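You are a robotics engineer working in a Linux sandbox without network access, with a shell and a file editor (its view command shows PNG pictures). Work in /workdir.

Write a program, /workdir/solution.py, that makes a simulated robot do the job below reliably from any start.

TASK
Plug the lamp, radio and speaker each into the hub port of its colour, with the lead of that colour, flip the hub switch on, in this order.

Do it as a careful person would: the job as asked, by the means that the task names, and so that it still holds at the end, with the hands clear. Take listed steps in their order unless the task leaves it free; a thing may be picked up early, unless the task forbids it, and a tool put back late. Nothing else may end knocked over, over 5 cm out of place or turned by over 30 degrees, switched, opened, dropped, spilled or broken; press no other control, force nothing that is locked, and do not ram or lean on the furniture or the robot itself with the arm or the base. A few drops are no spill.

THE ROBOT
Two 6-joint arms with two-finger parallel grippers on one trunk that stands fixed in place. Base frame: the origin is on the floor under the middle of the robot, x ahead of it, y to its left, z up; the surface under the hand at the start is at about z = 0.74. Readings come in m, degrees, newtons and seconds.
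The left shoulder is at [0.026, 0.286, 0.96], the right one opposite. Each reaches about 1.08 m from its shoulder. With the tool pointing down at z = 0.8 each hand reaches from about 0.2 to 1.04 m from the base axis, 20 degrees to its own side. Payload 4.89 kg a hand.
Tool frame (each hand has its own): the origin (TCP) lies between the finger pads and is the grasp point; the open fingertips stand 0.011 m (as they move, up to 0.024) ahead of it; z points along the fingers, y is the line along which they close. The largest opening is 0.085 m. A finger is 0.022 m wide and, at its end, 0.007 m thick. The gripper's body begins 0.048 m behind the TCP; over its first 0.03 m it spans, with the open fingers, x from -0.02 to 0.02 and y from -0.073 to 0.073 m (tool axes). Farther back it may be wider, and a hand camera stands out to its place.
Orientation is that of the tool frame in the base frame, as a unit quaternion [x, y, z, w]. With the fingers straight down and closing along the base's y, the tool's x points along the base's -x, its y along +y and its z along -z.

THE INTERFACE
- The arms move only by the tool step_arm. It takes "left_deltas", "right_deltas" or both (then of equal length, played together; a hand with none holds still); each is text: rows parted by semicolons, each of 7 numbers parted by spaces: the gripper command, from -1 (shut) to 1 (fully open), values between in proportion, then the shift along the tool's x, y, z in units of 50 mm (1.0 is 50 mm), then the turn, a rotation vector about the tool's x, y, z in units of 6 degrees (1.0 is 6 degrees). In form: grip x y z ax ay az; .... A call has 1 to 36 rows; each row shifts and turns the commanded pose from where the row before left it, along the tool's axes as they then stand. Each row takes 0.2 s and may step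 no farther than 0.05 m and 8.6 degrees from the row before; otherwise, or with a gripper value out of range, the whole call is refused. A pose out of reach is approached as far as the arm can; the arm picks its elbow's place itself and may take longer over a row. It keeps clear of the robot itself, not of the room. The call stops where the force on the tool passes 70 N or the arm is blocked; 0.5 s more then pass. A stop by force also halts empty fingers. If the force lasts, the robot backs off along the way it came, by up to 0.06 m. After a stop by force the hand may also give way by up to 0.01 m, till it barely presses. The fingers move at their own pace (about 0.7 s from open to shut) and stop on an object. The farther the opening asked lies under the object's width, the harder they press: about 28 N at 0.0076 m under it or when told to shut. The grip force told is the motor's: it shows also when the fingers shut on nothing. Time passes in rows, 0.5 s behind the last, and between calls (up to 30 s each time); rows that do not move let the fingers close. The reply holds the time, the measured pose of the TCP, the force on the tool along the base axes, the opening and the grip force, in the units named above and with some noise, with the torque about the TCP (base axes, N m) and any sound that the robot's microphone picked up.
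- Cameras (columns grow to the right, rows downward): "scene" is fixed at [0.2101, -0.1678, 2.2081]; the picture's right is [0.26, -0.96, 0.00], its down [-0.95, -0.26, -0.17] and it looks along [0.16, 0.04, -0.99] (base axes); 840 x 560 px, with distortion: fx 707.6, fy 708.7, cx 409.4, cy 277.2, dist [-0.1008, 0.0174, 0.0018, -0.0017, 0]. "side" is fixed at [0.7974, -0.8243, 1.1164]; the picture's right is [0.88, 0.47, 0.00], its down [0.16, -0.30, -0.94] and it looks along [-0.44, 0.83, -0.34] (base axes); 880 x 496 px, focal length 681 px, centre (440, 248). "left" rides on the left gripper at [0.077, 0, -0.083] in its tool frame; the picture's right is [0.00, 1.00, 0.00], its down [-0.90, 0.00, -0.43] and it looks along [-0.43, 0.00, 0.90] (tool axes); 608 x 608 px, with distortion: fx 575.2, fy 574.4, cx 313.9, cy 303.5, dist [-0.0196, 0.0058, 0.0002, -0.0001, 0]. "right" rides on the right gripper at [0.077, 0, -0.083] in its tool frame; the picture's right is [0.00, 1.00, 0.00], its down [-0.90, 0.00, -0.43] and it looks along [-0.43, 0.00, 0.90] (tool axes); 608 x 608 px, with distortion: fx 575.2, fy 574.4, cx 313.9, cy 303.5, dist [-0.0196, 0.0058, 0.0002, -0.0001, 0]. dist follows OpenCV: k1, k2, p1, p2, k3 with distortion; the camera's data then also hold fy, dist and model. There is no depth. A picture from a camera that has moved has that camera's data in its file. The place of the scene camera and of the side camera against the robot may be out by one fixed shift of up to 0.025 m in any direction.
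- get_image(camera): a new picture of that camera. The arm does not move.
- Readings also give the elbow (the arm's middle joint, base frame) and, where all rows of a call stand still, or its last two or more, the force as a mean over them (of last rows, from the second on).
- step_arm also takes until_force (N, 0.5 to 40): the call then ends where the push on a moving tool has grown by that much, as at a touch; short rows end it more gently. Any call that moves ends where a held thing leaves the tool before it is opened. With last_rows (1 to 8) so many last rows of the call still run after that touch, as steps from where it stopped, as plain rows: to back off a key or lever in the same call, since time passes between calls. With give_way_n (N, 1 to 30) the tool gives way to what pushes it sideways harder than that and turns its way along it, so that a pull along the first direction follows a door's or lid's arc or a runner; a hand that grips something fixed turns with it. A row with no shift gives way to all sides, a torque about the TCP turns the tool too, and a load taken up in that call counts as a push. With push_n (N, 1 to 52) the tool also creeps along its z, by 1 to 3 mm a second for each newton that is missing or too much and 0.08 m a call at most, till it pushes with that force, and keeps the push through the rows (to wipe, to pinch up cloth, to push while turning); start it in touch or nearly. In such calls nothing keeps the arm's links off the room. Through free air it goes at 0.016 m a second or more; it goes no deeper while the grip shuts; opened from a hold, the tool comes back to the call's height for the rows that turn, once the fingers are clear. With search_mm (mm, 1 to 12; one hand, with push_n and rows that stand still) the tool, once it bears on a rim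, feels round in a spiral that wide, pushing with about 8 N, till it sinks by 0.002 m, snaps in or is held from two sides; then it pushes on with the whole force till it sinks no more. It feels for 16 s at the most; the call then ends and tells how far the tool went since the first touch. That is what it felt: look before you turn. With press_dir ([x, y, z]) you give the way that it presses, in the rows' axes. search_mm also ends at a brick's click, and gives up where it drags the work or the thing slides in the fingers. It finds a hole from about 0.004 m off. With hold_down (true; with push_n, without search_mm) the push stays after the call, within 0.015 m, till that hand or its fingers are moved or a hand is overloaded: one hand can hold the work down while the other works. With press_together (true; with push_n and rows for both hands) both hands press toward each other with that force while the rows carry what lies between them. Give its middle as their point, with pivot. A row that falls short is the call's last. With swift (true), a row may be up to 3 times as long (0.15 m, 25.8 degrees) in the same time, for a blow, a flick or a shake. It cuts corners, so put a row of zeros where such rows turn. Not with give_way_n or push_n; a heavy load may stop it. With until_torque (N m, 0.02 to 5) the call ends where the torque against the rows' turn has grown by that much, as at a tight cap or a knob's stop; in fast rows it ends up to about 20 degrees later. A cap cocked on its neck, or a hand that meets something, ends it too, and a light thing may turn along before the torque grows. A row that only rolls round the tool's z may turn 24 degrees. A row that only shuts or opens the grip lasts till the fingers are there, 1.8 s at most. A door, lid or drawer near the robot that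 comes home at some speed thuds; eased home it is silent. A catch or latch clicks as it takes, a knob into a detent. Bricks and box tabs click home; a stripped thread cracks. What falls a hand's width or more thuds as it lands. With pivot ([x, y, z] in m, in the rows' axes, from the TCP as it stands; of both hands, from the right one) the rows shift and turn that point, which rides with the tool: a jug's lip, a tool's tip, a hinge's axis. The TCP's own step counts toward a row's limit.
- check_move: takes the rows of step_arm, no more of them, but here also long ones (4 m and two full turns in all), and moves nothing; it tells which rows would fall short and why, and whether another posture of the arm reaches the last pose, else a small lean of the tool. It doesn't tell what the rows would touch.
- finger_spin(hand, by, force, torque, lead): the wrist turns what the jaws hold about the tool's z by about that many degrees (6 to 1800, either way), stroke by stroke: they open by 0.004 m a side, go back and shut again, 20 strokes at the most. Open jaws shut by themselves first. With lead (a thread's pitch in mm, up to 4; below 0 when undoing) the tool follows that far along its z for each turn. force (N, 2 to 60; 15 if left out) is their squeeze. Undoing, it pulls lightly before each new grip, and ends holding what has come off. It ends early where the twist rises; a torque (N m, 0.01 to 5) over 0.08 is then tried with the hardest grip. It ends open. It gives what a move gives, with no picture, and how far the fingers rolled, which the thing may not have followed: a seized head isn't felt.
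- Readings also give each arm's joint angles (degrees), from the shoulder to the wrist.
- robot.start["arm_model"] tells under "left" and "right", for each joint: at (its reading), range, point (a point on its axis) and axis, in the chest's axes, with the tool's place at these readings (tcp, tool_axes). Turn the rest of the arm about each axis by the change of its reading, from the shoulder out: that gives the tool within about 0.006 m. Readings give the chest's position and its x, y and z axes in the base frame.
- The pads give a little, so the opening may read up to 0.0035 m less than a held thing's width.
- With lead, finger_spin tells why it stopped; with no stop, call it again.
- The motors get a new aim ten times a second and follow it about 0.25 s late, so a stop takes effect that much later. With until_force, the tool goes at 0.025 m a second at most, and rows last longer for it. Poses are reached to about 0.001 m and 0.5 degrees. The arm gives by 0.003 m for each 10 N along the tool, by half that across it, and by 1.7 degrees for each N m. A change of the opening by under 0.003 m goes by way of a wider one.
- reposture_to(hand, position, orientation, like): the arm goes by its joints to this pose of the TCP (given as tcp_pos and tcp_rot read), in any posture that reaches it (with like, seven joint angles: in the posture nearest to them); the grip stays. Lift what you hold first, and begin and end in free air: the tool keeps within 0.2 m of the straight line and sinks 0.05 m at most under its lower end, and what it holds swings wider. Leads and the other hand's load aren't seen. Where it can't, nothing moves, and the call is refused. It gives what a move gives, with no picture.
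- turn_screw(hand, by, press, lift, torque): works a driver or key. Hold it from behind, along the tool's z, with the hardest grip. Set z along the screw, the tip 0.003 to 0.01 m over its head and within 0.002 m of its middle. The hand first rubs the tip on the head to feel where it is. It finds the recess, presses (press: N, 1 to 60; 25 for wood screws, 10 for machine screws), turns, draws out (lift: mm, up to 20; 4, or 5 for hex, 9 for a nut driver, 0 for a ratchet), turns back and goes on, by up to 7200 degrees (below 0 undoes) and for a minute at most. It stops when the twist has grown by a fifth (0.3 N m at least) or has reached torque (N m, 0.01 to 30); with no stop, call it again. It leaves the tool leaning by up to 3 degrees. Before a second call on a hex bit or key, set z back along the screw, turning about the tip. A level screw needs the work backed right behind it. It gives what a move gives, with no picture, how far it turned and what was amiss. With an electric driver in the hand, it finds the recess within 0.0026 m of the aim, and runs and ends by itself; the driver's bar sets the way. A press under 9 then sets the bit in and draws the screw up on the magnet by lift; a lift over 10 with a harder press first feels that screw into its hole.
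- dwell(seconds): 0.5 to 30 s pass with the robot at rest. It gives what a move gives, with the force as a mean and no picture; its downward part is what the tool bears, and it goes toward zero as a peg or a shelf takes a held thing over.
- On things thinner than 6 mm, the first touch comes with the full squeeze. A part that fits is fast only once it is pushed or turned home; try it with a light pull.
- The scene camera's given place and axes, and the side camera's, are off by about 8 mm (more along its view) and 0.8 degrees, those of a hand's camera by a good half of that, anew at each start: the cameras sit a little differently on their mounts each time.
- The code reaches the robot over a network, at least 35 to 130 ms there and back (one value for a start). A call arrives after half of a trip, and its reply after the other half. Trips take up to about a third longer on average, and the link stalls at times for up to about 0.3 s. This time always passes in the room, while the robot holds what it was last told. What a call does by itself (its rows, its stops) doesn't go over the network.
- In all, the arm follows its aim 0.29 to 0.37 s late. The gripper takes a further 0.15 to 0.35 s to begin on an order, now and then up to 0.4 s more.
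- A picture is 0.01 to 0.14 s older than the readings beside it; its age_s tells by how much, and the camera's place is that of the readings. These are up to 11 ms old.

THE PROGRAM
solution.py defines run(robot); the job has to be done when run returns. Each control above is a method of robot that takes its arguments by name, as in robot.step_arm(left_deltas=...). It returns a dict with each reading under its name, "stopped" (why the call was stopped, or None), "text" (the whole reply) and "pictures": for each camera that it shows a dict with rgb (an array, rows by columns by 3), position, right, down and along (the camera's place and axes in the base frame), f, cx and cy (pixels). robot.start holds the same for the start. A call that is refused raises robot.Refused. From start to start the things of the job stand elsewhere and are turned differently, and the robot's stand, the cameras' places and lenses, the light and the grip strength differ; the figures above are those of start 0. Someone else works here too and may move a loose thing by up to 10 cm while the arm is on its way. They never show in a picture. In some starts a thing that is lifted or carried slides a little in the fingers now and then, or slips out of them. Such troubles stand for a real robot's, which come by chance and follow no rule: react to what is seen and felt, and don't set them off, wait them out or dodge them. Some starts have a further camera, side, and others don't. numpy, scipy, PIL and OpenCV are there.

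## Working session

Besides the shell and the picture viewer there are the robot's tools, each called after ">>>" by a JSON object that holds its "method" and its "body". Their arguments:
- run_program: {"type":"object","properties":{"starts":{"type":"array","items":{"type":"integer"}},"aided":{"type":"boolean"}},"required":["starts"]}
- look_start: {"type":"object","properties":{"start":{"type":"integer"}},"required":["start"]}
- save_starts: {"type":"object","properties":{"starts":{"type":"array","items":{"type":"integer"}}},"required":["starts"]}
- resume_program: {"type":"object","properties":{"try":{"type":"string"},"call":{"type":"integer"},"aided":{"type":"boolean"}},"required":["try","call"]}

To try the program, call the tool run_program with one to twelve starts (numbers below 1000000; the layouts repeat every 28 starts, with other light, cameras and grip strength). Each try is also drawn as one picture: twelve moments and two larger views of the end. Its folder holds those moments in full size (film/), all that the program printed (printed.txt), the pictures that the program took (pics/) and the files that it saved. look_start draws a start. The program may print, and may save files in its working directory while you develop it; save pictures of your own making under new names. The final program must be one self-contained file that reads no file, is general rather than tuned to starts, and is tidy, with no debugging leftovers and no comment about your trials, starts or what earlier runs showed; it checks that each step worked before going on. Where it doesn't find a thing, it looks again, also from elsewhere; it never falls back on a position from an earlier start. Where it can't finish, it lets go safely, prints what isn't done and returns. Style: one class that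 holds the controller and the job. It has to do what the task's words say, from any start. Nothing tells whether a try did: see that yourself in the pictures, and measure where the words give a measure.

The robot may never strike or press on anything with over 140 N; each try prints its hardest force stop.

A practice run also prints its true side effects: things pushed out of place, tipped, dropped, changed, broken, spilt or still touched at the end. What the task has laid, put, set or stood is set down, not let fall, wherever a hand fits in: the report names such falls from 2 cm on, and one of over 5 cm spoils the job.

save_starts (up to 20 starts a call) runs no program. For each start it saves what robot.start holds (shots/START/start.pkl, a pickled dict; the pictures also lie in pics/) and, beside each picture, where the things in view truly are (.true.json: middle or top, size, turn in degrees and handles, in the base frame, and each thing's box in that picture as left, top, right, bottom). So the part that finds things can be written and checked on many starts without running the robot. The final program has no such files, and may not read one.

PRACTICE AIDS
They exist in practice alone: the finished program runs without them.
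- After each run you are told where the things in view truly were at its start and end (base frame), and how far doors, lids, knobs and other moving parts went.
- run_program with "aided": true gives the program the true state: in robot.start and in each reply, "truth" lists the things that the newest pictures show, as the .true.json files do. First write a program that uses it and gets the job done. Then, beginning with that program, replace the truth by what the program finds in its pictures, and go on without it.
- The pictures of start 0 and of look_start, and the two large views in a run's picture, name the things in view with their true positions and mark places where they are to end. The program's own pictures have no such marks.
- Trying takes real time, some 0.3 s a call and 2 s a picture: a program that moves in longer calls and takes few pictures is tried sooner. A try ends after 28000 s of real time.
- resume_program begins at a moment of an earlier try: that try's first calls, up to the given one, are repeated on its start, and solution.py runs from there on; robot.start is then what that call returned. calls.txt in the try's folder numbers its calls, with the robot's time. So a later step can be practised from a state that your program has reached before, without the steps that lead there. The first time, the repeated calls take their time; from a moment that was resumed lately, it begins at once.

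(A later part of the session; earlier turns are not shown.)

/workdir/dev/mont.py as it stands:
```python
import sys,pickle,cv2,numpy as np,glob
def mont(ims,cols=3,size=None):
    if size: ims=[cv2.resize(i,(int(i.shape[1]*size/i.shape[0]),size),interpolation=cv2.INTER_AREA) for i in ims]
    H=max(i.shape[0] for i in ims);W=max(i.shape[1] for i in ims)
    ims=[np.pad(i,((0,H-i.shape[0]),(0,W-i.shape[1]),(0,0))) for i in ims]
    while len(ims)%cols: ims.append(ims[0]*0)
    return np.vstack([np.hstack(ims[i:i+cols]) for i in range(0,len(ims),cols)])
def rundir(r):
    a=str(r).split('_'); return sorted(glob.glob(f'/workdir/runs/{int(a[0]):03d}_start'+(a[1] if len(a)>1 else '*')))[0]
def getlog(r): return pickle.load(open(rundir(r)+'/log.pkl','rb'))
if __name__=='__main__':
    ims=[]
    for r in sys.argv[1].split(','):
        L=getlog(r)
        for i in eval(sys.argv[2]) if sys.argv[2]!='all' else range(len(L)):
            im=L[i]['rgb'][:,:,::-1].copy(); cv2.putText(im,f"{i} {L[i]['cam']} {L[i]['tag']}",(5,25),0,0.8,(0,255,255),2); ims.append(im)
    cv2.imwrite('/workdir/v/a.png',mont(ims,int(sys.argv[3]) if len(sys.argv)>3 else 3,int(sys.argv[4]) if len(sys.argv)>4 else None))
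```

```bash
cd /workdir && ls && wc -l src/* solution.py && cat dev/x_tip.py && cat dev/mk.py
```

```text
dev
pics
runs
shots
solution.py
src
start0
v
    64 src/p0_head.py
   185 src/p1_geometry.py
   141 src/p2_pictures.py
    80 src/p3_hub.py
   217 src/p4_plugs.py
    72 src/p5_devices.py
  1061 src/p6_job.py
  1954 solution.py
  3774 total
def DEV(job):
    job.calibrate()
    for colour in DEVICES: job.try_to(DEVICES[colour].name, job.find_device, colour)
    job.recover()
"""mk.py [final] | [run_start call] [extra.py]"""
import sys,glob,pickle,base64,zlib
sys.path.insert(0,'/workdir/dev')
from mont import rundir
s=''.join(open(f).read() for f in sorted(glob.glob('/workdir/src/p*.py')))
a=sys.argv[1:]
if a!=['final']:
    s+=open('/workdir/dev/harness.py').read()
    extra=[x for x in a if x.endswith('.py')]; a=[x for x in a if x not in extra]
    if a:
        sn=[x for x in pickle.load(open(rundir(a[0])+'/snaps.pkl','rb')) if x[0]==int(a[1])][0]
        s+='RESUME = (%d, %r)\n'%(sn[0],base64.b64encode(zlib.compress(sn[3])).decode()); print(rundir(a[0]),sn[:3])
    for x in extra: s+=open(x).read()
compile(s,'s','exec'); open('/workdir/solution.py','w').write(s)
```

```bash
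cd /workdir && cat src/p6_job.py
```

```text
# ---------------------------------------------------------------- the job

class Job:
    """The robot's controller and the steps of the job. A step that fails raises RuntimeError."""

    def __init__(self, robot):
        self.robot, self.now = robot, robot.start
        chest = np.array(self.now["chest position"]), self.now["chest axes"]
        self.arms = {hand: arm_from_model(self.now["arm_model"][hand], *chest) for hand in HANDS}
        self.mounts = {hand: inverse(self.tool(hand)) @ make_view(self.now["pictures"][hand]).pose for hand in HANDS}
        self.opening = dict.fromkeys(HANDS, MAX_OPENING)
        self.table = 0.74
        self.hub = None
        self.devices = {}
        self.strayed = set(DEVICES)
        self.seated = {}
        self.held = {}
        self.overturned = set()
        self.scenes = {}
        self.current = set()
        self.switched = False

    # ------------------------------------------------------------ readings and room

    def tool(self, hand):
        return motion(self.now[hand + "_tcp_pos"], Rotation.from_quat(self.now[hand + "_tcp_rot"]).as_rotvec())

    def joints(self, hand):
        return np.radians(self.now[hand + "_joint angles"])[self.arms[hand].keep]

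    def width(self, hand):
        return self.now[hand + "_gripper_width"]

    def holding(self, hand):
        return hand in self.held and self.width(hand) > max(0.5 * self.held[hand].width, 0.0007)

    def reaches(self, hand, *poses):
        return all(solve_arm(self.arms[hand], pose) is not None for pose in poses)

    def turns_freely(self, hand, start, end):
        """Whether the wrist rolls no more than about half a turn between two poses in reach."""
        return abs(solve_arm(self.arms[hand], start)[5] - solve_arm(self.arms[hand], end)[5]) < 3.3

    def stretched(self, hand, pose):
        """A pose high over the table, with the hand leaning outward if the arm is too short for it otherwise."""
        across = unit(np.cross(pose[:3, 3] - self.arms[hand].point[0], UP))
        poses = [frame(pose[:3, 3], *(turn(across, lean) @ pose[:3, [2, 0]]).T) for lean in np.radians((0, 12, 24, 36))]
        return next((leaning for leaning in poses if self.reaches(hand, leaning)), pose)

    def socket(self, colour, kind):
        """The frame of the socket that this plug belongs in."""
        return self.hub @ motion((0, PORTS[colour], 0)) if kind == "A" else self.devices[colour]

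    def solids(self):
        """What stands on the table, as upright boxes (pose, low, high)."""
        if self.hub is None:
            return []
        boxes = [(self.hub, low, high) for low, high in HUB_BOXES]
        for pose in self.devices.values():
            boxes.append((pose, (*np.negative(DEVICE_HALF), self.table - pose[2, 3]), (*DEVICE_HALF, 0.0)))
        for colour, kind in self.seated:
            boxes.append((self.socket(colour, kind), (-0.005, -0.008, 0.0), (0.005, 0.008, 0.03)))
        return boxes

    def lift_needed(self, points, beside, above):
        """How far these points have to rise to keep these margins from the table and what stands on it."""
        lift = self.table + above - points[:, 2].min()
        for pose, low, high in self.solids():
            local = place(inverse(pose), points)
            over = np.all((local[:, :2] > np.array(low[:2]) - beside) & (local[:, :2] < np.array(high[:2]) + beside), 1)
            if over.any():
                lift = max(lift, high[2] + above - local[over, 2].min())
        return lift

    def surface(self, view, pixel):
        """The point on the table, the hub or a device that a pixel shows."""
        hits = [on_level(view, [pixel], self.table)[0]]
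        for pose, low, high in self.solids():
            hit = on_level(view, [pixel], pose[2, 3] + high[2])[0]
            local = place(inverse(pose), hit)[:2]
            if np.all((local > low[:2]) & (local < high[:2])):
                hits.append(hit)
        return max(hits, key=lambda hit: hit[2])

    def bulk(self, hand):
        """Points of the hand and of the plug in it, in the tool frame."""
        points = [hand_points(self.width(hand)), hand_points(self.opening[hand])]
        if hand in self.held:
            points.append(place(self.held[hand].pose, plug_parts(self.held[hand].kind)[2][0]))
        return np.vstack(points)

    # ------------------------------------------------------------ moving

    def play(self, ways, **options):
        """Lead the hands through their poses; tell why that stopped early, if it did."""
        count = max(len(way) for way in ways.values())
        ways = {hand: [self.tool(hand)] + way + way[-1:] * (count - len(way)) for hand, way in ways.items()}
        for first in range(0, count, 36):
            rows = {hand + "_deltas": ";".join(row_text(way[i], way[i + 1], self.opening[hand])
                                               for i in range(first, min(first + 36, count)))
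                    for hand, way in ways.items()}
            try:
                self.now = self.robot.step_arm(**rows, **options)
            except self.robot.Refused as refusal:
                raise RuntimeError(f"a move was refused: {refusal}") from refusal
            if self.now["stopped"]:
                return self.now["stopped"]
        return None

    def way(self, hand, stops, pace=0.048):
        """Poses through the stops: straight for the TCP, and turning the way the joints allow."""
        arm, joints, fine = self.arms[hand], self.joints(hand), [self.tool(hand)]
        poses = []
        for stop in stops:
            start, goal = fine[-1], solve_arm(arm, stop, 0)
            swing, fine = rotvec_of(inverse(start) @ stop), []
            for part in np.linspace(0, 1, 25):
                by_joints = goal is not None and 0 < part < 1 and np.abs(goal - joints).max() > 1.0
                pose = forward(arm, joints + (goal - joints) * part) if by_joints else start @ motion(rotvec=swing * part)
                pose[:3, 3] = start[:3, 3] + (stop - start)[:3, 3] * part
                fine.append(pose)
            rows = np.cumsum([0] + [max(np.divide(apart(a, b), (pace, 8.3))) + 1e-6 for a, b in zip(fine, fine[1:])])
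            at = np.linspace(0, rows[-1], int(rows[-1]) + 2)[1:]
            turns = Slerp(rows, Rotation.from_matrix([pose[:3, :3] for pose in fine]))(at).as_rotvec()
            shifts = interp1d(rows, [pose[:3, 3] for pose in fine], axis=0)(at)
            poses += [motion(shift, rotvec) for shift, rotvec in zip(shifts, turns)]
            joints = joints if goal is None else goal
        return poses

    def move(self, hand, *stops, pace=0.048):
        self.follow({hand: self.way(hand, stops, pace)})

    def follow(self, ways):
        """Play these ways to their end; a stop for a lost plug is passed over if that is still in the fingers."""
        for _ in range(4):
            stopped = self.play(ways)
            if not stopped:
                return
            if not self.false_alarm(stopped):
                break
            passed = {hand: np.argmin([np.dot(apart(self.tool(hand), pose), (1, 0.003)) for pose in way])
                      for hand, way in ways.items()}
            ways = {hand: self.way(hand, way[passed[hand]:]) for hand, way in ways.items()}
        raise RuntimeError(f"a move was stopped: {stopped}")

    def false_alarm(self, stopped):
        return "left the tool" in (stopped or "") and all(self.holding(hand) for hand in self.held)

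    def travel(self, **goals):
        """Take the hands to their goals over the top of whatever is between."""
        ways = {}
        for hand, goal in goals.items():
            start, carrying = self.tool(hand), hand in self.held
            if np.all(np.less(apart(start, goal), (0.003, 2))):
                continue
            bulk, margin = self.bulk(hand), 0.015 if carrying else 0.045
            lifts = [(self.lift_needed(place(pose, bulk), margin, margin), pose[2, 3]) for pose in [start] + self.way(hand, [goal])]
            top = max([0] + [height + lift for lift, height in lifts if lift > 0])
            stops = [raised(pose, top - pose[2, 3]) for pose in (start, goal) if top > pose[2, 3] + 0.002]
            ways[hand] = self.way(hand, stops + [goal], 0.035 if carrying else 0.048)
        if ways:
            self.follow({hand: way + way[-1:] for hand, way in ways.items()})

    def settle(self, hand, goal, within=0.0005):
        """Go to a pose nearby and correct what the arm misses it by."""
        for _ in range(4):
            distance, turned = apart(self.tool(hand), goal)
            if distance < within and turned < 0.6:
                return
            self.move(hand, goal, pace=0.025)
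        if apart(self.tool(hand), goal)[0] > 0.004:
            raise RuntimeError("the hand does not get there")

    def feel(self, hand, goal, force):
        """Go slowly toward a pose; tell whether something was met on the way."""
        return bool(self.play({hand: self.way(hand, [goal], 0.005)}, until_force=force))

    def grip(self, hand, opening):
        self.opening[hand] = opening
        if self.play({hand: [self.tool(hand)] * 2}):
            self.play({hand: [self.tool(hand)] * 2})

    def parked(self, hand):
        return pointing_down(PARKED[hand], 180)

    def bring(self, hand, goal):
        """Take one hand to work, with the other out of its way."""
        other = OTHER[hand]
        self.opening[other] = MAX_OPENING
        if np.linalg.norm((self.tool(other) - goal)[:2, 3]) < 0.25:
            self.travel(**{other: self.parked(other)})
        self.travel(**{hand: goal, other: self.parked(other)})

    # ------------------------------------------------------------ looking

    def look(self, hand, at=None):
        """A picture from a hand's camera, with the pixels marked where a hand may hide the point `at`."""
        view = make_view(self.robot.get_image(camera=hand)["pictures"][hand], self.tool(hand) @ self.mounts[hand])
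        parts = []
        for owner in HANDS:
            shapes = hand_parts(round(self.width(owner) * 1000))
            parts += [place(self.tool(owner), shape) for shape in (shapes[:-len(HAND_BOXES)] if owner == hand else shapes)]
        depth = np.inf if at is None else place(inverse(view.pose), at)[2] + 0.004
        view.blind = grown(outline_mask(view, parts, depth), 3)
        return view

    def viewpoint(self, hand, target, distance, sides, leans):
        """The first tool pose in reach and in the clear from which the camera faces the target, or None."""
        for side, lean in product(sides, leans):
            pose = pointing_down(np.zeros(3), side, lean)
            pose = shifted(pose, target - place(pose @ self.mounts[hand], (0, 0, distance)))
            if self.reaches(hand, pose) and self.lift_needed(place(pose, hand_points(MAX_OPENING)), 0.02, 0.02) <= 0:
                return pose
        return None

    def look_at(self, hands, target, distance, sides, leans):
        """A picture of the target by the first of these hands that gets there, or None."""
        for hand in hands:
            pose = self.viewpoint(hand, target, distance, sides, leans)
            if pose is not None:
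                self.opening[hand] = MAX_OPENING
                self.bring(hand, pose)
                return self.look(hand)
        return None

    def look_down(self, spot, distance=0.46):
        """A picture of the table round a spot from high above, or None."""
        return self.look_at(self.hands_for(spot), np.array([*spot[:2], self.table]), distance, [180], (20, 10, 0, -10))

    def overviews(self, spots):
        """Overviews of these spots in the hub's frame; each is kept until something has been handled."""
        for spot in spots:
            if spot not in self.current:
                view = self.look_down(place(self.hub, (*spot, 0)))
                if view is None:
                    continue
                self.scenes.pop(spot, None)
                self.scenes[spot] = view
                self.current.add(spot)
                self.note_devices(view)
            yield self.scenes[spot]

    def search(self, near):
        """Overviews of the whole table, beginning with the nearest to this spot."""
        return self.overviews(sorted(OVERVIEWS, key=lambda spot: np.hypot(*np.subtract(spot, near))))

    def note_devices(self, view):
        """Take down where the devices in view stand; tell which of them were seen."""
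        hub, seen = self.hub_mask(view), set()
        for colour in DEVICES:
            sockets = [] if (colour, "C") in self.seated else find_sockets(view, colour, self.table, hub)
            if len(sockets) == 1:
                self.devices[colour] = sockets[0]
                seen.add(colour)
        self.strayed -= seen
        return seen

    def find_hub(self):
        for picture in self.now["pictures"].values():
            hub = find_hub(make_view(picture), self.table + HUB_HEIGHT)[0]
            if hub is not None:
                return hub
        for x, y in product((0.68, 0.82, 0.5), (0.08, -0.15, 0.3)):
            view = self.look_down((x, y))
            hub = None if view is None else find_hub(view, self.table + HUB_HEIGHT)[0]
            if hub is not None:
                return hub
        raise RuntimeError("the hub was not found")

    def calibrate(self):
        """Find the hub, and from its ports, seen from all round, how the cameras sit on the hands."""
        hub, sightings = self.find_hub(), []
        aslant = (10, 0, -10, 20, 30)
        for hand in HANDS:
            for sides, leans in (([180], (20, 10, 0, -10)), ([100, 120], aslant), ([180], (-25,)), ([260, 240], aslant)):
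                view = self.look_at([hand], hub[:3, 3], 0.21, sides, leans)
                pose, pixels = (None, None) if view is None else find_hub(view, self.table + HUB_HEIGHT)
                if pose is not None:
                    hub = pose
                    sightings.append((hand, view, pixels))
            if sum(sighting[0] == hand for sighting in sightings) < 3:
                raise RuntimeError("the hub's ports were not seen from enough sides")
        hub, offsets, miss = fit_cameras(sightings, hub)
        if miss > 1.2:
            raise RuntimeError("the pictures of the hub disagree")
        self.hub, self.table = hub, hub[2, 3] - HUB_HEIGHT
        self.mounts = {hand: self.mounts[hand] @ offsets[hand] for hand in HANDS}

    def hub_mask(self, view):
        return outline_mask(view, [place(self.hub, box_corners(*box)) for box in HUB_BOXES])

    def solid_mask(self, view):
        return outline_mask(view, [place(pose, box_corners(low, high)) for pose, low, high in self.solids()])

    def port_mask(self, view):
        rim = rim_points(PATCH[0] + 0.002, PATCH[1] + 0.002)[0]
        rim = box_corners(rim.min(0), rim.max(0))
        return outline_mask(view, [place(self.socket(colour, "A"), rim) for colour in PORTS])

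    def fixed_colour(self, view, colour):
< truncated lines 301-775 >
... or held.pose[2, 2] < 0.88:
            raise RuntimeError("the plug has slid too far in the fingers")

    # ------------------------------------------------------------ plugging in

    def over_socket(self, socket, kind, facing, in_hand, height):
        """The tool pose that holds a plug's tip this high over a socket, facing along or against its x."""
        origin = socket[:3, 3] + UP * (height + PLUGS[kind].shell[2])
        return frame(origin, -UP, socket[:3, 0] * facing) @ inverse(in_hand)

    def facings(self, hand, colour, kind, in_hand):
        """The ways round in which this hand gets the plug into its socket, the better first.

        The cable leaves the fingers on the side away from the camera; at a device, that should face the hub.
        """
        socket, found = self.socket(colour, kind), {}
        for facing in (1, -1) if colour in self.overturned else (-1, 1):
            poses = [self.over_socket(socket, kind, facing, in_hand, height) for height in (0.035, -0.012)]
            if self.reaches(hand, *poses, poses[0] @ motion((0.04, 0, -0.02))):
                found[facing] = poses[0][:3, 0] @ (self.socket(colour, "A") - socket)[:3, 3]
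            elif kind == "A" and not found:
                return []
        return list(found) if kind == "A" else sorted(found, key=found.get)

    def pickers(self, colour, kind, plug):
        """The hands that get at a lying plug while the other one gets at its socket."""
        grip = self.front_grip(kind, plug)[0]
        in_hand = inverse(self.body_grip(kind, plug, grip)[0]) @ plug
        return [hand for hand in (HANDS if plug[1, 2] > 0 else HANDS[::-1])
                if self.reaches(hand, grip, raised(grip, 0.08)) and self.facings(OTHER[hand], colour, kind, in_hand)]

    def sees_socket(self, view, colour):
        """Measure a device's socket anew, where it was or else anywhere in view."""
        socket = fit_socket(view, self.devices[colour]) if colour in self.devices else None
        if socket is not None:
            self.devices[colour] = socket
        return socket is not None or colour in self.note_devices(view)

    def aim(self, hand, facing):
        """Hold the plug over its socket, clear that of cables and check that nothing has moved."""
        held = self.held[hand]
        colour, kind, sweeps = held.colour, held.kind, 0
        for _ in range(5):
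            self.travel(**{hand: self.over_socket(self.socket(colour, kind), kind, facing, held.pose, 0.03)})
            view = self.look_at_held(hand, [hand])[0]
            seen = kind == "A" or self.sees_socket(view, colour)
            across = self.cable_across(view, self.socket(colour, kind))
            if np.linalg.norm(self.held_pixel(hand, view) - held.seen) > 9:
                self.inspect(hand)
            elif across is not None and sweeps < 2:
                self.sweep(hand, facing, across)
                sweeps += 1
            else:
                return seen
        raise RuntimeError("the plug keeps sliding in the fingers")

    def cable_across(self, view, socket):
        """If a cable shows across this socket, the nearer way to push it off; else None."""
        middle, found = socket[:3, 3], []
        near = outline_mask(view, [place(socket, box_corners((-0.035, -0.035, 0), (0.035, 0.035, 0)))]) & ~view.blind
        for mask in view.masks.values():
            for pixel, along in cable_spots(mask & near, pixels_per_metre(view, middle)):
                point, ahead = on_level(view, [pixel, pixel + 5 * along], middle[2] + CABLE_RADIUS)
                across = unit(np.cross(ahead - point, UP))
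                offset = (point - middle) @ across
                if abs(offset) < 0.003 + 0.003 * abs(across @ socket[:3, 1]):
                    found.append((np.linalg.norm(point - middle), across * np.sign(offset + 1e-9)))
        distance, across = min(found, key=lambda spot: spot[0], default=(1.0, None))
        return across if distance < 0.02 else None

    def sweep(self, hand, facing, across):
        """Push a cable off the socket with the tip of the plug in the hand."""
        held = self.held[hand]
        low = self.over_socket(self.socket(held.colour, held.kind), held.kind, facing, held.pose, 0.0015)

        def farthest(way):
            poses = [shifted(low, way * by) for by in (0.016, 0.012, 0.008, 0.004)]
            return next((p for p in poses if self.lift_needed(place(p, self.bulk(hand)), 0.001, 0.0005) <= 0), low)

        self.move(hand, raised(farthest(-across), 0.012), farthest(-across), farthest(across), low, pace=0.006)

    def withdraw(self, hand):
        """Let go of a seated plug and leave sideways; a device that comes along by its cable is put back."""
        held, tool = self.held.pop(hand), self.tool(hand)
        for _ in range(3):
            self.grip(hand, self.width(hand) + 0.012)
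            self.move(hand, tool @ motion((0.014, 0, 0.003)), tool @ motion((0.02, 0, -0.022)), pace=0.01)
            if held.kind == "A" or self.is_home(self.look(hand), held.colour, held.kind):
                break
            self.move(hand, tool, tool @ motion((0, 0, 0.005)), pace=0.01)
        self.move(hand, self.tool(hand) @ motion((0.01, 0, -0.06)), pace=0.02)

    def is_home(self, view, colour, kind):
        """Whether a plug is seen standing where it was plugged in."""
        seat = self.seated[colour, kind]
        key_on_plug(view, colour, kind, seat)
        plug = fit_plug([view], colour, kind, seat, seat[:3, 1], (1.5, 1.5, 0.5, 3, 3, 3))
        body = outline_mask(view, [place(plug, plug_parts(kind)[0][0])]) & ~view.blind
        return apart(plug, seat)[0] < 0.004 and np.sum(view.masks[colour] & body) > 0.88 * np.sum(body)

    def push(self, hand, socket):
        """Feel for the socket and push, rocking a plug that sticks half way; tell whether it snapped home."""
        held = self.held[hand]
        pressing = {"push_n": 20, "press_dir": held.pose[:3, 2].tolist()}
        mouth = motion(place(held.pose, (0, 0, 0.005)))

        def height():
            return (self.tool(hand) @ held.pose - socket)[2, 3]

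        for _ in range(4):
            stopped = self.play({hand: [self.tool(hand)] * 3}, search_mm=3, **pressing)
            if "snap" in self.now["text"] or not self.false_alarm(stopped):
                break
        for by in np.radians((5, -10, 15, -20, 10)):
            if "snap" in self.now["text"] or height() > 0.65 * PLUGS[held.kind].shell[2] or not self.holding(hand):
                break
            self.play({hand: [self.tool(hand) @ mouth @ motion(rotvec=(0, by * part, 0)) @ inverse(mouth)
                              for part in (0.25, 0.5, 0.75, 1, 1, 1)]}, **pressing)
        return "snap" in self.now["text"] and height() < 0.005

    def insert(self, hand):
        """Push the plug in the hand home. If it does not go although it was well aimed, turn it round."""
        held = self.held[hand]
        colour, kind = held.colour, held.kind
        for go in range(5 if kind == "A" else 3):
            facings = self.facings(hand, colour, kind, held.pose)
            if not facings:
                break
            facing = facings[0 if kind == "A" else go % len(facings)]
            if not self.aim(hand, facing):
                continue
            socket, aimed = self.socket(colour, kind), held.pose
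            self.settle(hand, self.over_socket(socket, kind, facing, aimed, 0.003), 0.0006)
            if self.push(hand, socket):
                self.seated[colour, kind] = frame(socket[:3, 3] + UP * 0.0005, -UP, socket[:3, 0])
                return self.withdraw(hand)
            self.move(hand, raised(self.tool(hand), 0.025), pace=0.01)
            self.inspect(hand)
            if kind == "A" and np.hypot(*place(inverse(aimed) @ held.pose, (0, 0, 0.01))[:2]) < 0.003:
                self.overturned ^= {colour}
        if kind == "C":
            self.strayed.add(colour)
        raise RuntimeError("the plug did not go in")

    def attempt(self, colour, kind):
        """One go at a plug: it ends in its socket, or in a place where it is easier to pick up."""
        if kind == "C":
            self.find_device(colour)
        near, lying, _ = self.find_plug(colour, kind)
        toward = 180 if lying is None else bearing(lying.pose[:3, 2])
        hands = [] if lying is None else self.pickers(colour, kind, lying.pose)
        above = self.look_at(hands + self.hands_for(near), near, 0.2, [toward, toward + 180, 180], (22, 10, 0, -10))
        if above is None:
            raise RuntimeError("the plug is out of reach")
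        seen = self.plug_in_view(above, colour, kind)
        if seen is None and lying is not None and lying.match > 0.88 and lying.level == self.table:
            raise RuntimeError("the plug is not where it was")
        plug = seen.pose if seen is not None and seen.match > 0.88 else None
        hands = [] if plug is None else self.pickers(colour, kind, plug)
        if not hands or not self.clear_grip(above, colour, kind, plug):
            return self.relay(colour)
        self.pick(hands[0], colour, kind, seen, above)
        self.hand_over(hands[0])
        self.insert(OTHER[hands[0]])

    def recover(self):
        """After a step has failed: lay down what is still held, and open the hands."""
        self.current.clear()
        for hand in sorted(HANDS, key=lambda hand: hand in self.held):
            try:
                if self.holding(hand):
                    self.set_down(hand)
            except RuntimeError as trouble:
                print(f"  while laying the plug down: {trouble}")
            try:
                if self.opening[hand] < 0.035:
                    self.let_go(hand)
                self.opening[hand] = MAX_OPENING if self.tool(hand)[2, 3] > self.table + 0.12 else self.opening[hand]
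                self.travel(**{hand: self.parked(hand)})
            except RuntimeError as trouble:
                print(f"  while clearing the {hand} hand: {trouble}")

    def try_to(self, name, step, *what):
        """Do a step and tell whether it went through; if not, make ready for the next try."""
        try:
            step(*what)
            return True
        except RuntimeError as trouble:
            print(f"{name}: {trouble}")
            self.recover()
            return False

    def sort_leads(self):
        """Part the loose leads, the top one first, and lay back those that are needed later.

        A lead that is plugged in while it runs under another would end looped through it.
        """
        tries = {colour: 0 for colour in PORTS if len(self.loose_ends(colour)) == 2}
        later = set(list(tries)[1:])
        while True:
            untidy = [colour for colour in reversed(tries) if tries[colour] < 3
                      and (not self.lies_free(colour) or colour in later and not self.lies_back(colour))]
            if not untidy:
                return
            costs = [min((hold.cost for hold in self.holds(colour)), default=1) + 0.1 * tries[colour] + 0.02 * rank
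                     for rank, colour in enumerate(untidy)]
            colour = untidy[np.argmin(costs)]
            tries[colour] += 1
            if self.try_to(f"{colour} lead", self.relay, colour):
                later.discard(colour)

    def connect(self, colour, kind):
        """Plug one end of a lead in; after two failures in a row, begin afresh by laying it down anew."""
        if kind == "A":
            self.try_to("leads", self.sort_leads)
        name, failures = f"{colour} USB-{kind} plug", 0
        for _ in range(9):
            if failures == 2:
                self.try_to(name, self.relay, colour)
            failures = 0 if self.try_to(name, self.attempt, colour, kind) else failures % 2 + 1
            if (colour, kind) in self.seated:
                return
        raise RuntimeError(f"the {name} could not be plugged in")

    # ------------------------------------------------------------ the switch and the whole job

    def switch_on(self):
        """Press the rocker's far end with shut fingers until it is seen to be on."""
        rocker = place(self.hub, (0, SWITCH, 0))
        presses = [(hand, pointing_down(place(self.hub, (0.0125, SWITCH, 0.002 + fingertip(0))), side))
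                   for side, hand in product((270, 90), self.hands_for(rocker))]
        presses = [(hand, press) for hand, press in presses if self.reaches(hand, press, raised(press, 0.1))
                   and self.lift_needed(place(raised(press, 0.008), hand_points(0)), 0.001, 0.001) <= 0]
        for (hand, press), force in zip(presses[:1] * 2 + presses, (3, 6, 10)):
            self.opening[hand] = 0.0
            self.bring(hand, raised(press, 0.06))
            self.settle(hand, raised(press, 0.014), 0.001)
            self.feel(hand, press, force)
            clicked = "click" in self.now["text"]
            self.move(hand, raised(press, 0.08), pace=0.02)
            view = self.look_at([hand, OTHER[hand]], rocker, 0.2, [270, 250, 90], (-10, 0, 10))
            seen = None if view is None else rocker_is_on(view, self.hub)
            self.switched = clicked if seen is None else seen
            if self.switched:
                return
        raise RuntimeError("the switch did not go on")

    def check_plugs(self):
        """Look over the hub and the devices, and strike off each plug whose socket is seen to be empty."""
        for spot in ((0.04, 0.04, 0), (0.05, -0.17, 0)):
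            view = self.look_down(place(self.hub, spot), 0.33)
            for colour, kind in list(self.seated) if view is not None else ():
                if kind == "A":
                    empty = slot_colour(view, self.socket(colour, kind)) < 0.6
                else:
                    empty = find_sockets(view, colour, self.table, self.hub_mask(view))
                if empty:
                    print(f"the {colour} USB-{kind} plug has come out")
                    del self.seated[colour, kind]
                    self.strayed.add(colour)

    def undone(self):
        return [key for key in product(PORTS, PLUGS) if key not in self.seated]

    def run(self):
        try:
            self.calibrate()
            for colour in DEVICES:
                self.try_to(DEVICES[colour].name, self.find_device, colour)
            for _ in range(3):
                for colour, kind in self.undone():
                    self.connect(colour, kind)
                self.check_plugs()
                if not self.undone():
                    self.switch_on()
                    break
        except RuntimeError as trouble:
            print(f"giving up: {trouble}")
        self.recover()
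        for colour, kind in self.undone():
            print(f"not done: the {colour} lead is not plugged into the {'hub' if kind == 'A' else DEVICES[colour].name}")
        if not self.switched:
            print("not done: the hub is not switched on")


def run(robot):
    Job(robot).run()
```

```bash
cd /workdir && sed -n 298,560p src/p6_job.py
```

```text
        return outline_mask(view, [place(self.socket(colour, "A"), rim) for colour in PORTS])

    def fixed_colour(self, view, colour):
        """The pixels in which this colour belongs to the hub, a device or a plug that is home."""
        solids = [place(self.socket(*key), box_corners((-0.007, -0.011, 0), (0.007, 0.011, 0.028)))
                  for key in self.seated if key[0] == colour]
        if colour in self.devices:
            pose = self.devices[colour]
            solids.append(place(pose, box_corners((-0.032, -0.031, self.table - pose[2, 3]), (0.032, 0.031, 0))))
        return grown(self.port_mask(view) | outline_mask(view, solids), 3)

    def lead_pixels(self, view, colour):
        return view.masks[colour] & ~self.fixed_colour(view, colour) & ~view.blind

    def plug_in_view(self, view, colour, kind):
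        """The best match for this plug, lying on the table or on the hub, or None."""
        top = outline_mask(view, [place(self.hub, box_corners(HUB_BOXES[0][0][:2] + (0,), HUB_BOXES[0][1]))])
        fits = []
        for level, elsewhere in ((self.table, top), (self.hub[2, 3], ~grown(top, 0.012 * level_scale(view, self.table)))):
            for fit in find_plugs(view, colour, level, self.fixed_colour(view, colour) | elsewhere):
                fit.level = level
                fits.append(fit)
        fits = [fit for fit in fits if fit.kind == kind and fit.match > 0.7]
        return max(fits, key=lambda fit: fit.match - 0.05 * (fit.level > self.table), default=None)

    def find_plug(self, colour, kind):
        """Search the table for a plug: where it is, its fit and the picture. A hidden one is told by its cable."""
        doubtful, cable = [], []
        for count, view in enumerate(self.search(OVERVIEWS[kind == "C"])):
            fit = self.plug_in_view(view, colour, kind)
            if fit is not None and fit.match > 0.88 and fit.level == self.table:
                return body_middle(kind, fit.pose), fit, view
            spots = [point for point, _ in self.cable_in_view(view, colour)]
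            cable += [(point, view) for point in spots]
            if fit is not None and sum(np.linalg.norm(point - fit.pose[:3, 3]) < 0.055 for point in spots) >= 3:
                doubtful.append((body_middle(kind, fit.pose), fit, view))
            if doubtful and count:
                break
        if doubtful:
            return max(doubtful, key=lambda found: found[1].match)
        if not cable:
            raise RuntimeError("the lead was not found")
        other = self.other_end(colour, kind)
        last, view = max(cable, key=lambda found: np.linalg.norm(found[0] - other))
        return last + 0.02 * unit((last - other) * [1, 1, 0]), None, view

    def cable_in_view(self, view, colour):
        """Points along the cable of this colour, each with the cable's direction."""
        found, scale = [], level_scale(view, self.table)
        for pixel, along in cable_spots(self.lead_pixels(view, colour), scale):
            point, ahead = on_level(view, [pixel, pixel + 5 * along], self.surface(view, pixel)[2] + CABLE_RADIUS)
            if -0.38 < place(inverse(self.hub), point)[1] < 0.25:
                found.append((point, unit(ahead - point)))
        return found

    def course(self, colour):
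        """Points along a cable, in the hub's frame."""
        points = [point for view in self.overviews(OVERVIEWS[:2]) for point, _ in self.cable_in_view(view, colour)]
        return place(inverse(self.hub), np.reshape(points, (-1, 3)))

    def lies_free(self, colour):
        """Whether a lead keeps clear of the other two."""
        others = np.vstack([self.course(name) for name in PORTS if name != colour])
        return np.all(cdist(self.course(colour)[:, :2], others[:, :2]) > 0.012)

    def covered_length(self, view, colour, end):
        """How much of a lead, taken by this end, would be drawn from under another one that cuts it in the picture."""
        others = grown(np.any([self.lead_pixels(view, name) for name in PORTS if name != colour], axis=0), 3)
        pieces = [on_level(view, np.argwhere(piece)[:, ::-1], self.table)
                  for piece in blobs(self.lead_pixels(view, colour), 15) if np.any(piece & others)]
        if len(pieces) < 2:
            return 0.0
        return max(LEAD_LENGTH - min((np.linalg.norm(piece - end, axis=1) for piece in pieces), key=np.min).max(), 0.1)

    def lies_back(self, colour):
        """Whether a lead lies as far from the hub as its lane."""
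        return np.mean(self.course(colour)[:, 0] > LANES[colour] + 0.04) < 0.05

    def loose_ends(self, colour):
        return [kind for kind in PLUGS if (colour, kind) not in self.seated]

    def other_end(self, colour, kind):
        """Where a lead's other end is plugged in, or else the side of the table toward which it is drawn."""
        fast = [self.socket(*key)[:3, 3] for key in self.seated if key[0] == colour]
        return fast[0] if fast else place(self.hub, (-0.12, -0.35 if kind == "A" else 0.25, 0))

    def find_device(self, colour):
        """Find a device's socket; a device that lies on its side or its head is first set on its feet."""
        places = []
        for _ in range(5):
            block = None
            for view in self.search((0.05, 3 * PORTS[colour])) if colour in self.strayed else ():
                if colour not in self.strayed:
                    break
                found = find_block(view, colour, self.table, view.blind)
                if found is not None and (block is None or min(found.size) > min(block.size)):
                    block = found
            if colour not in self.strayed:
                return
            spots = ([block.middle] if block else []) + ([self.devices[colour][:3, 3]] if colour in self.devices else [])
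            view = spots and self.look_at(self.hands_for(spots[0]), spots[0], 0.27, (180, 90, 270, 0), (25, 15))
            if not view:
                break
            if self.sees_socket(view, colour):
                return self.strayed.discard(colour)
            self.devices.pop(colour, None)
            block = find_block(view, colour, self.table, self.solid_mask(view) | view.blind)
            if block is None or block.top is None:
                break
            places.append(block.middle)
            self.tip_up(block, places[0])
        raise RuntimeError(f"the {DEVICES[colour].name}'s socket was not found")

    def look_at_held(self, holder, hands):
        held = self.held[holder]
        return [self.look(hand, body_middle(held.kind, self.tool(holder) @ held.pose)) for hand in hands]

    def measure_held(self, hand):
        """Check with both cameras how the plug sits in the fingers."""
        held, tool, views = self.held[hand], self.tool(hand), self.look_at_held(hand, HANDS)
        plug = fit_held(views, held.colour, held.kind, tool @ held.pose, tool[:3, 1])
        if max(plug_match(view, held.colour, held.kind, plug) for view in views) < 0.7:
            raise RuntimeError("the plug is not seen in the fingers")
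        held.pose = between_pads(inverse(tool) @ plug, held.flat)
        held.seen = self.held_pixel(hand, views[HANDS.index(hand)])

    def held_pixel(self, hand, view):
        """Where the plug's body shows in the picture of the hand that holds it."""
        held, tool = self.held[hand], self.tool(hand)
        key_on_plug(view, held.colour, held.kind, tool @ held.pose)
        plug = fit_plug([view], held.colour, held.kind, tool @ held.pose, tool[:3, 1], (0.3, 0.6, 4, 0.5, 0.5, 0.5))
        return project(view, body_middle(held.kind, plug))

    # ------------------------------------------------------------ picking a plug up

    def front_grip(self, kind, plug):
        """The tool pose and the width at which a hand pinches the front of a lying plug from above.

        That is its shell if it lies flat, else its body: a shell on edge would be squeezed out of the pads.
        """
        toward, size = bearing(plug[:3, 2]), PLUGS[kind]
        breadth = np.abs(heading(toward + 90) @ plug[:3, :2])
        width, ahead = (size.shell[1], 0.012) if lies_flat(plug) else (breadth @ size.body[:2], 0.0065)
        origin = plug[:3, 3] + heading(toward) * ahead
        origin[2] = place(plug, (0, 0, 0.004))[2] - 0.0045 + fingertip(width)
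        return pointing_down(origin, toward), width

    def on_ground(self, grip, width):
        """This grip with its fingertips just clear of what is under them; None if that lifts it too far."""
        points = np.vstack([hand_points(width), hand_points(width + 0.009)])
        lift = self.lift_needed(place(grip, points), 0.0015, 0.0006)
        return raised(grip, max(lift, 0)) if lift < 0.0035 else None

    def clutter(self, view, grip, opening, own):
        """The area of coloured things, other than the pixels `own`, on which the fingers would come down."""
        half, tips = opening / 2 + 0.007, fingertip(opening)
        ground = outline_mask(view, [place(grip, box_corners((-0.0115, -half, tips - 0.003), (0.0115, half, tips)))])
        return np.sum(ground & coloured(view) & ~own & ~self.port_mask(view)) / pixels_per_metre(view, grip[:3, 3]) ** 2

    def own_pixels(self, view, colour, plug):
        near = outline_mask(view, [place(plug, box_corners((-0.007, -0.011, -0.035), (0.007, 0.011, 0.012)))])
        return near & grown(view.masks[colour], 4)

    def clear_grip(self, view, colour, kind, plug):
        """The front grip and its width, if the fingers have room there; else None."""
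        grip, width = self.front_grip(kind, plug)
        grip = self.on_ground(grip, width)
        if grip is None or abs(plug[2, 2]) > 0.4 or \
                self.clutter(view, grip, width + 0.009, self.own_pixels(view, colour, plug)) > 5e-6:
            return None
        return grip, width

    def pinch(self, hand, grip, opening, least, most):
        """Come down on something and shut the fingers on it; its width has to turn out within these limits."""
        self.current.clear()
        self.grip(hand, opening)
        self.settle(hand, raised(grip, 0.009), 0.0007)
        self.feel(hand, grip, 4)
        if self.tool(hand)[2, 3] > grip[2, 3] + 0.002:
            raise RuntimeError("the fingers met something on the way down")
        self.grip(hand, 0.0)
        if not least < self.width(hand) < most:
            raise RuntimeError("the fingers did not shut on it")

    def pick(self, hand, colour, kind, lying, above):
        """Pick a plug up by its front, which leaves its body free for the other hand."""
        self.opening[hand] = 0.05
        self.bring(hand, raised(self.front_grip(kind, lying.pose)[0], 0.035))
        near = self.look(hand)
        key_on_plug(near, colour, kind, lying.pose)
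        plug = fit_lying([above, near], colour, kind, lying.pose, lying.level)
        if plug_match(near, colour, kind, plug) < 0.8:
            raise RuntimeError("the plug has moved")
        grip, width = self.front_grip(kind, plug)
        grip = self.on_ground(grip, width)
        if grip is None:
            raise RuntimeError("there is no room for the fingers")
        least, most = (width, width) if lies_flat(plug) else PLUGS[kind].body[:2]
        self.pinch(hand, grip, width + 0.009, least - 0.002, most + 0.0025)
        flat = lies_flat(plug) or self.width(hand) > (least + most) / 2
        self.held[hand] = SimpleNamespace(colour=colour, kind=kind, side=0, lean=0, trail=0.0, width=self.width(hand),
                                          flat=flat, pose=between_pads(inverse(self.tool(hand)) @ plug, flat))

    # ------------------------------------------------------------ laying a plug in a better place

    def table_spots(self, xs, ys, step):
        """Points on the table, within these limits in the hub's frame."""
        return place(self.hub, list(product(np.arange(*xs, step), np.arange(*ys, step), [-HUB_HEIGHT])))

    def room_round(self, spots, own, margin=0.015):
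        """How far these spots are from what stands, less a margin, and from any colour but the pixels own(view)."""
        room = np.full(len(spots), 0.015)
        for view in self.scenes.values():
            foreign = opened(coloured(view) & ~grown(own(view), 3), 1)
            distance = cv2.distanceTransform((~foreign).astype(np.uint8), cv2.DIST_L2, 3)
            pixels = project(view, spots)
            seen = sample(grown(view.blind, 20), pixels, 1.0) < 0.5
            room[seen] = sample(distance, pixels)[seen] / level_scale(view, self.table)
        for pose, low, high in self.solids():
            local = place(inverse(pose), spots)[:, :2]
            room = np.minimum(room, np.linalg.norm(local - np.clip(local, low[:2], high[:2]), axis=1) - margin)
        return room

    def laying_pose(self, held, spot, toward):
        """The tool pose that lays the held end of a lead on this spot, pointing this way; None if that is taken."""
        end = pointing_down(np.zeros(3), toward + held.side, held.lean)
        end = shifted(end, spot - heading(toward) * (held.trail + 0.006) - (end @ held.pose)[:3, 3])
        points = np.vstack([hand_points(0.012), hand_points(0.03), place(held.pose, plug_parts(held.kind)[2][0])])
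        lift = self.lift_needed(place(end, points), 0.01, 0.001)
        return raised(end, lift) if lift < 0.015 else None

    def is_handy(self, colour, kind, spot, toward):
        """Whether a plug that is laid here can be picked up and plugged in, even if it lands a little off."""
        plug = lying_plug(kind, spot, toward, self.table)
        return all(self.pickers(colour, kind, shifted(plug, (0.025, y, 0))) for y in (-0.025, 0.025))

    def ways_to_spots(self, held, start):
        """Ways, with their costs, to lay down a plug whose lead is fast at its other end."""
        far_end = self.other_end(held.colour, held.kind)
        spots = self.table_spots((-0.27, -0.06), (-0.3, 0.15), 0.015)
        length = np.linalg.norm((spots - far_end)[:, :2], axis=1)
        cost = 0.1 * np.linalg.norm(spots - start[:3, 3], axis=1) + 0.25 * (0.29 - length) + (length > 0.29)
        cost -= np.minimum(self.room_round(spots, lambda view: view.masks[held.colour]), 0.04)
        height = self.table + 0.075 + min(held.trail, 0.08)
        for best, twist in product(np.argsort(cost)[:120], (0, 35, -35, 70, -70)):
            toward = bearing(spots[best] - far_end) + twist
            end = self.laying_pose(held, spots[best], toward)
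            if end is not None and self.is_handy(held.colour, held.kind, spots[best], toward):
                touch = shifted(end, heading(toward) * (held.trail + 0.015) + UP * (min(held.trail, 0.1) + 0.015))
                way = [raised(pose, max(height - pose[2, 3], 0.01)) for pose in (start, touch)]
                yield cost[best] - cost.min(), way + [touch, end]

    def ways_along_lanes(self, held, start):
        """Ways, with their costs, to lift a loose lead until it hangs free and lay it along a lane, tail first."""
        along = bearing(self.hub[:3, 1])
        toward, tail = along + 180 * (held.kind == "C"), LEAD_LENGTH - held.trail
        offsets = np.array(list(product(np.arange(-0.275, -0.09, 0.015), (0, -0.03, -0.06))))
        lanes = place(self.hub, [[(x, y + shift, -HUB_HEIGHT) for y in np.linspace(*LANE_ENDS.values(), 40)]
                                 for x, shift in offsets])
        room = self.room_round(lanes.reshape(-1, 3), lambda view: view.masks[held.colour])
        room = np.minimum(room, 0.035).reshape(len(lanes), -1)
        cost = 0.2 * np.abs(offsets - (LANES[held.colour], 0)).sum(1) - room.min(1) - room.mean(1) + (room.min(1) < 0)
        for best in np.argsort(cost):
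```

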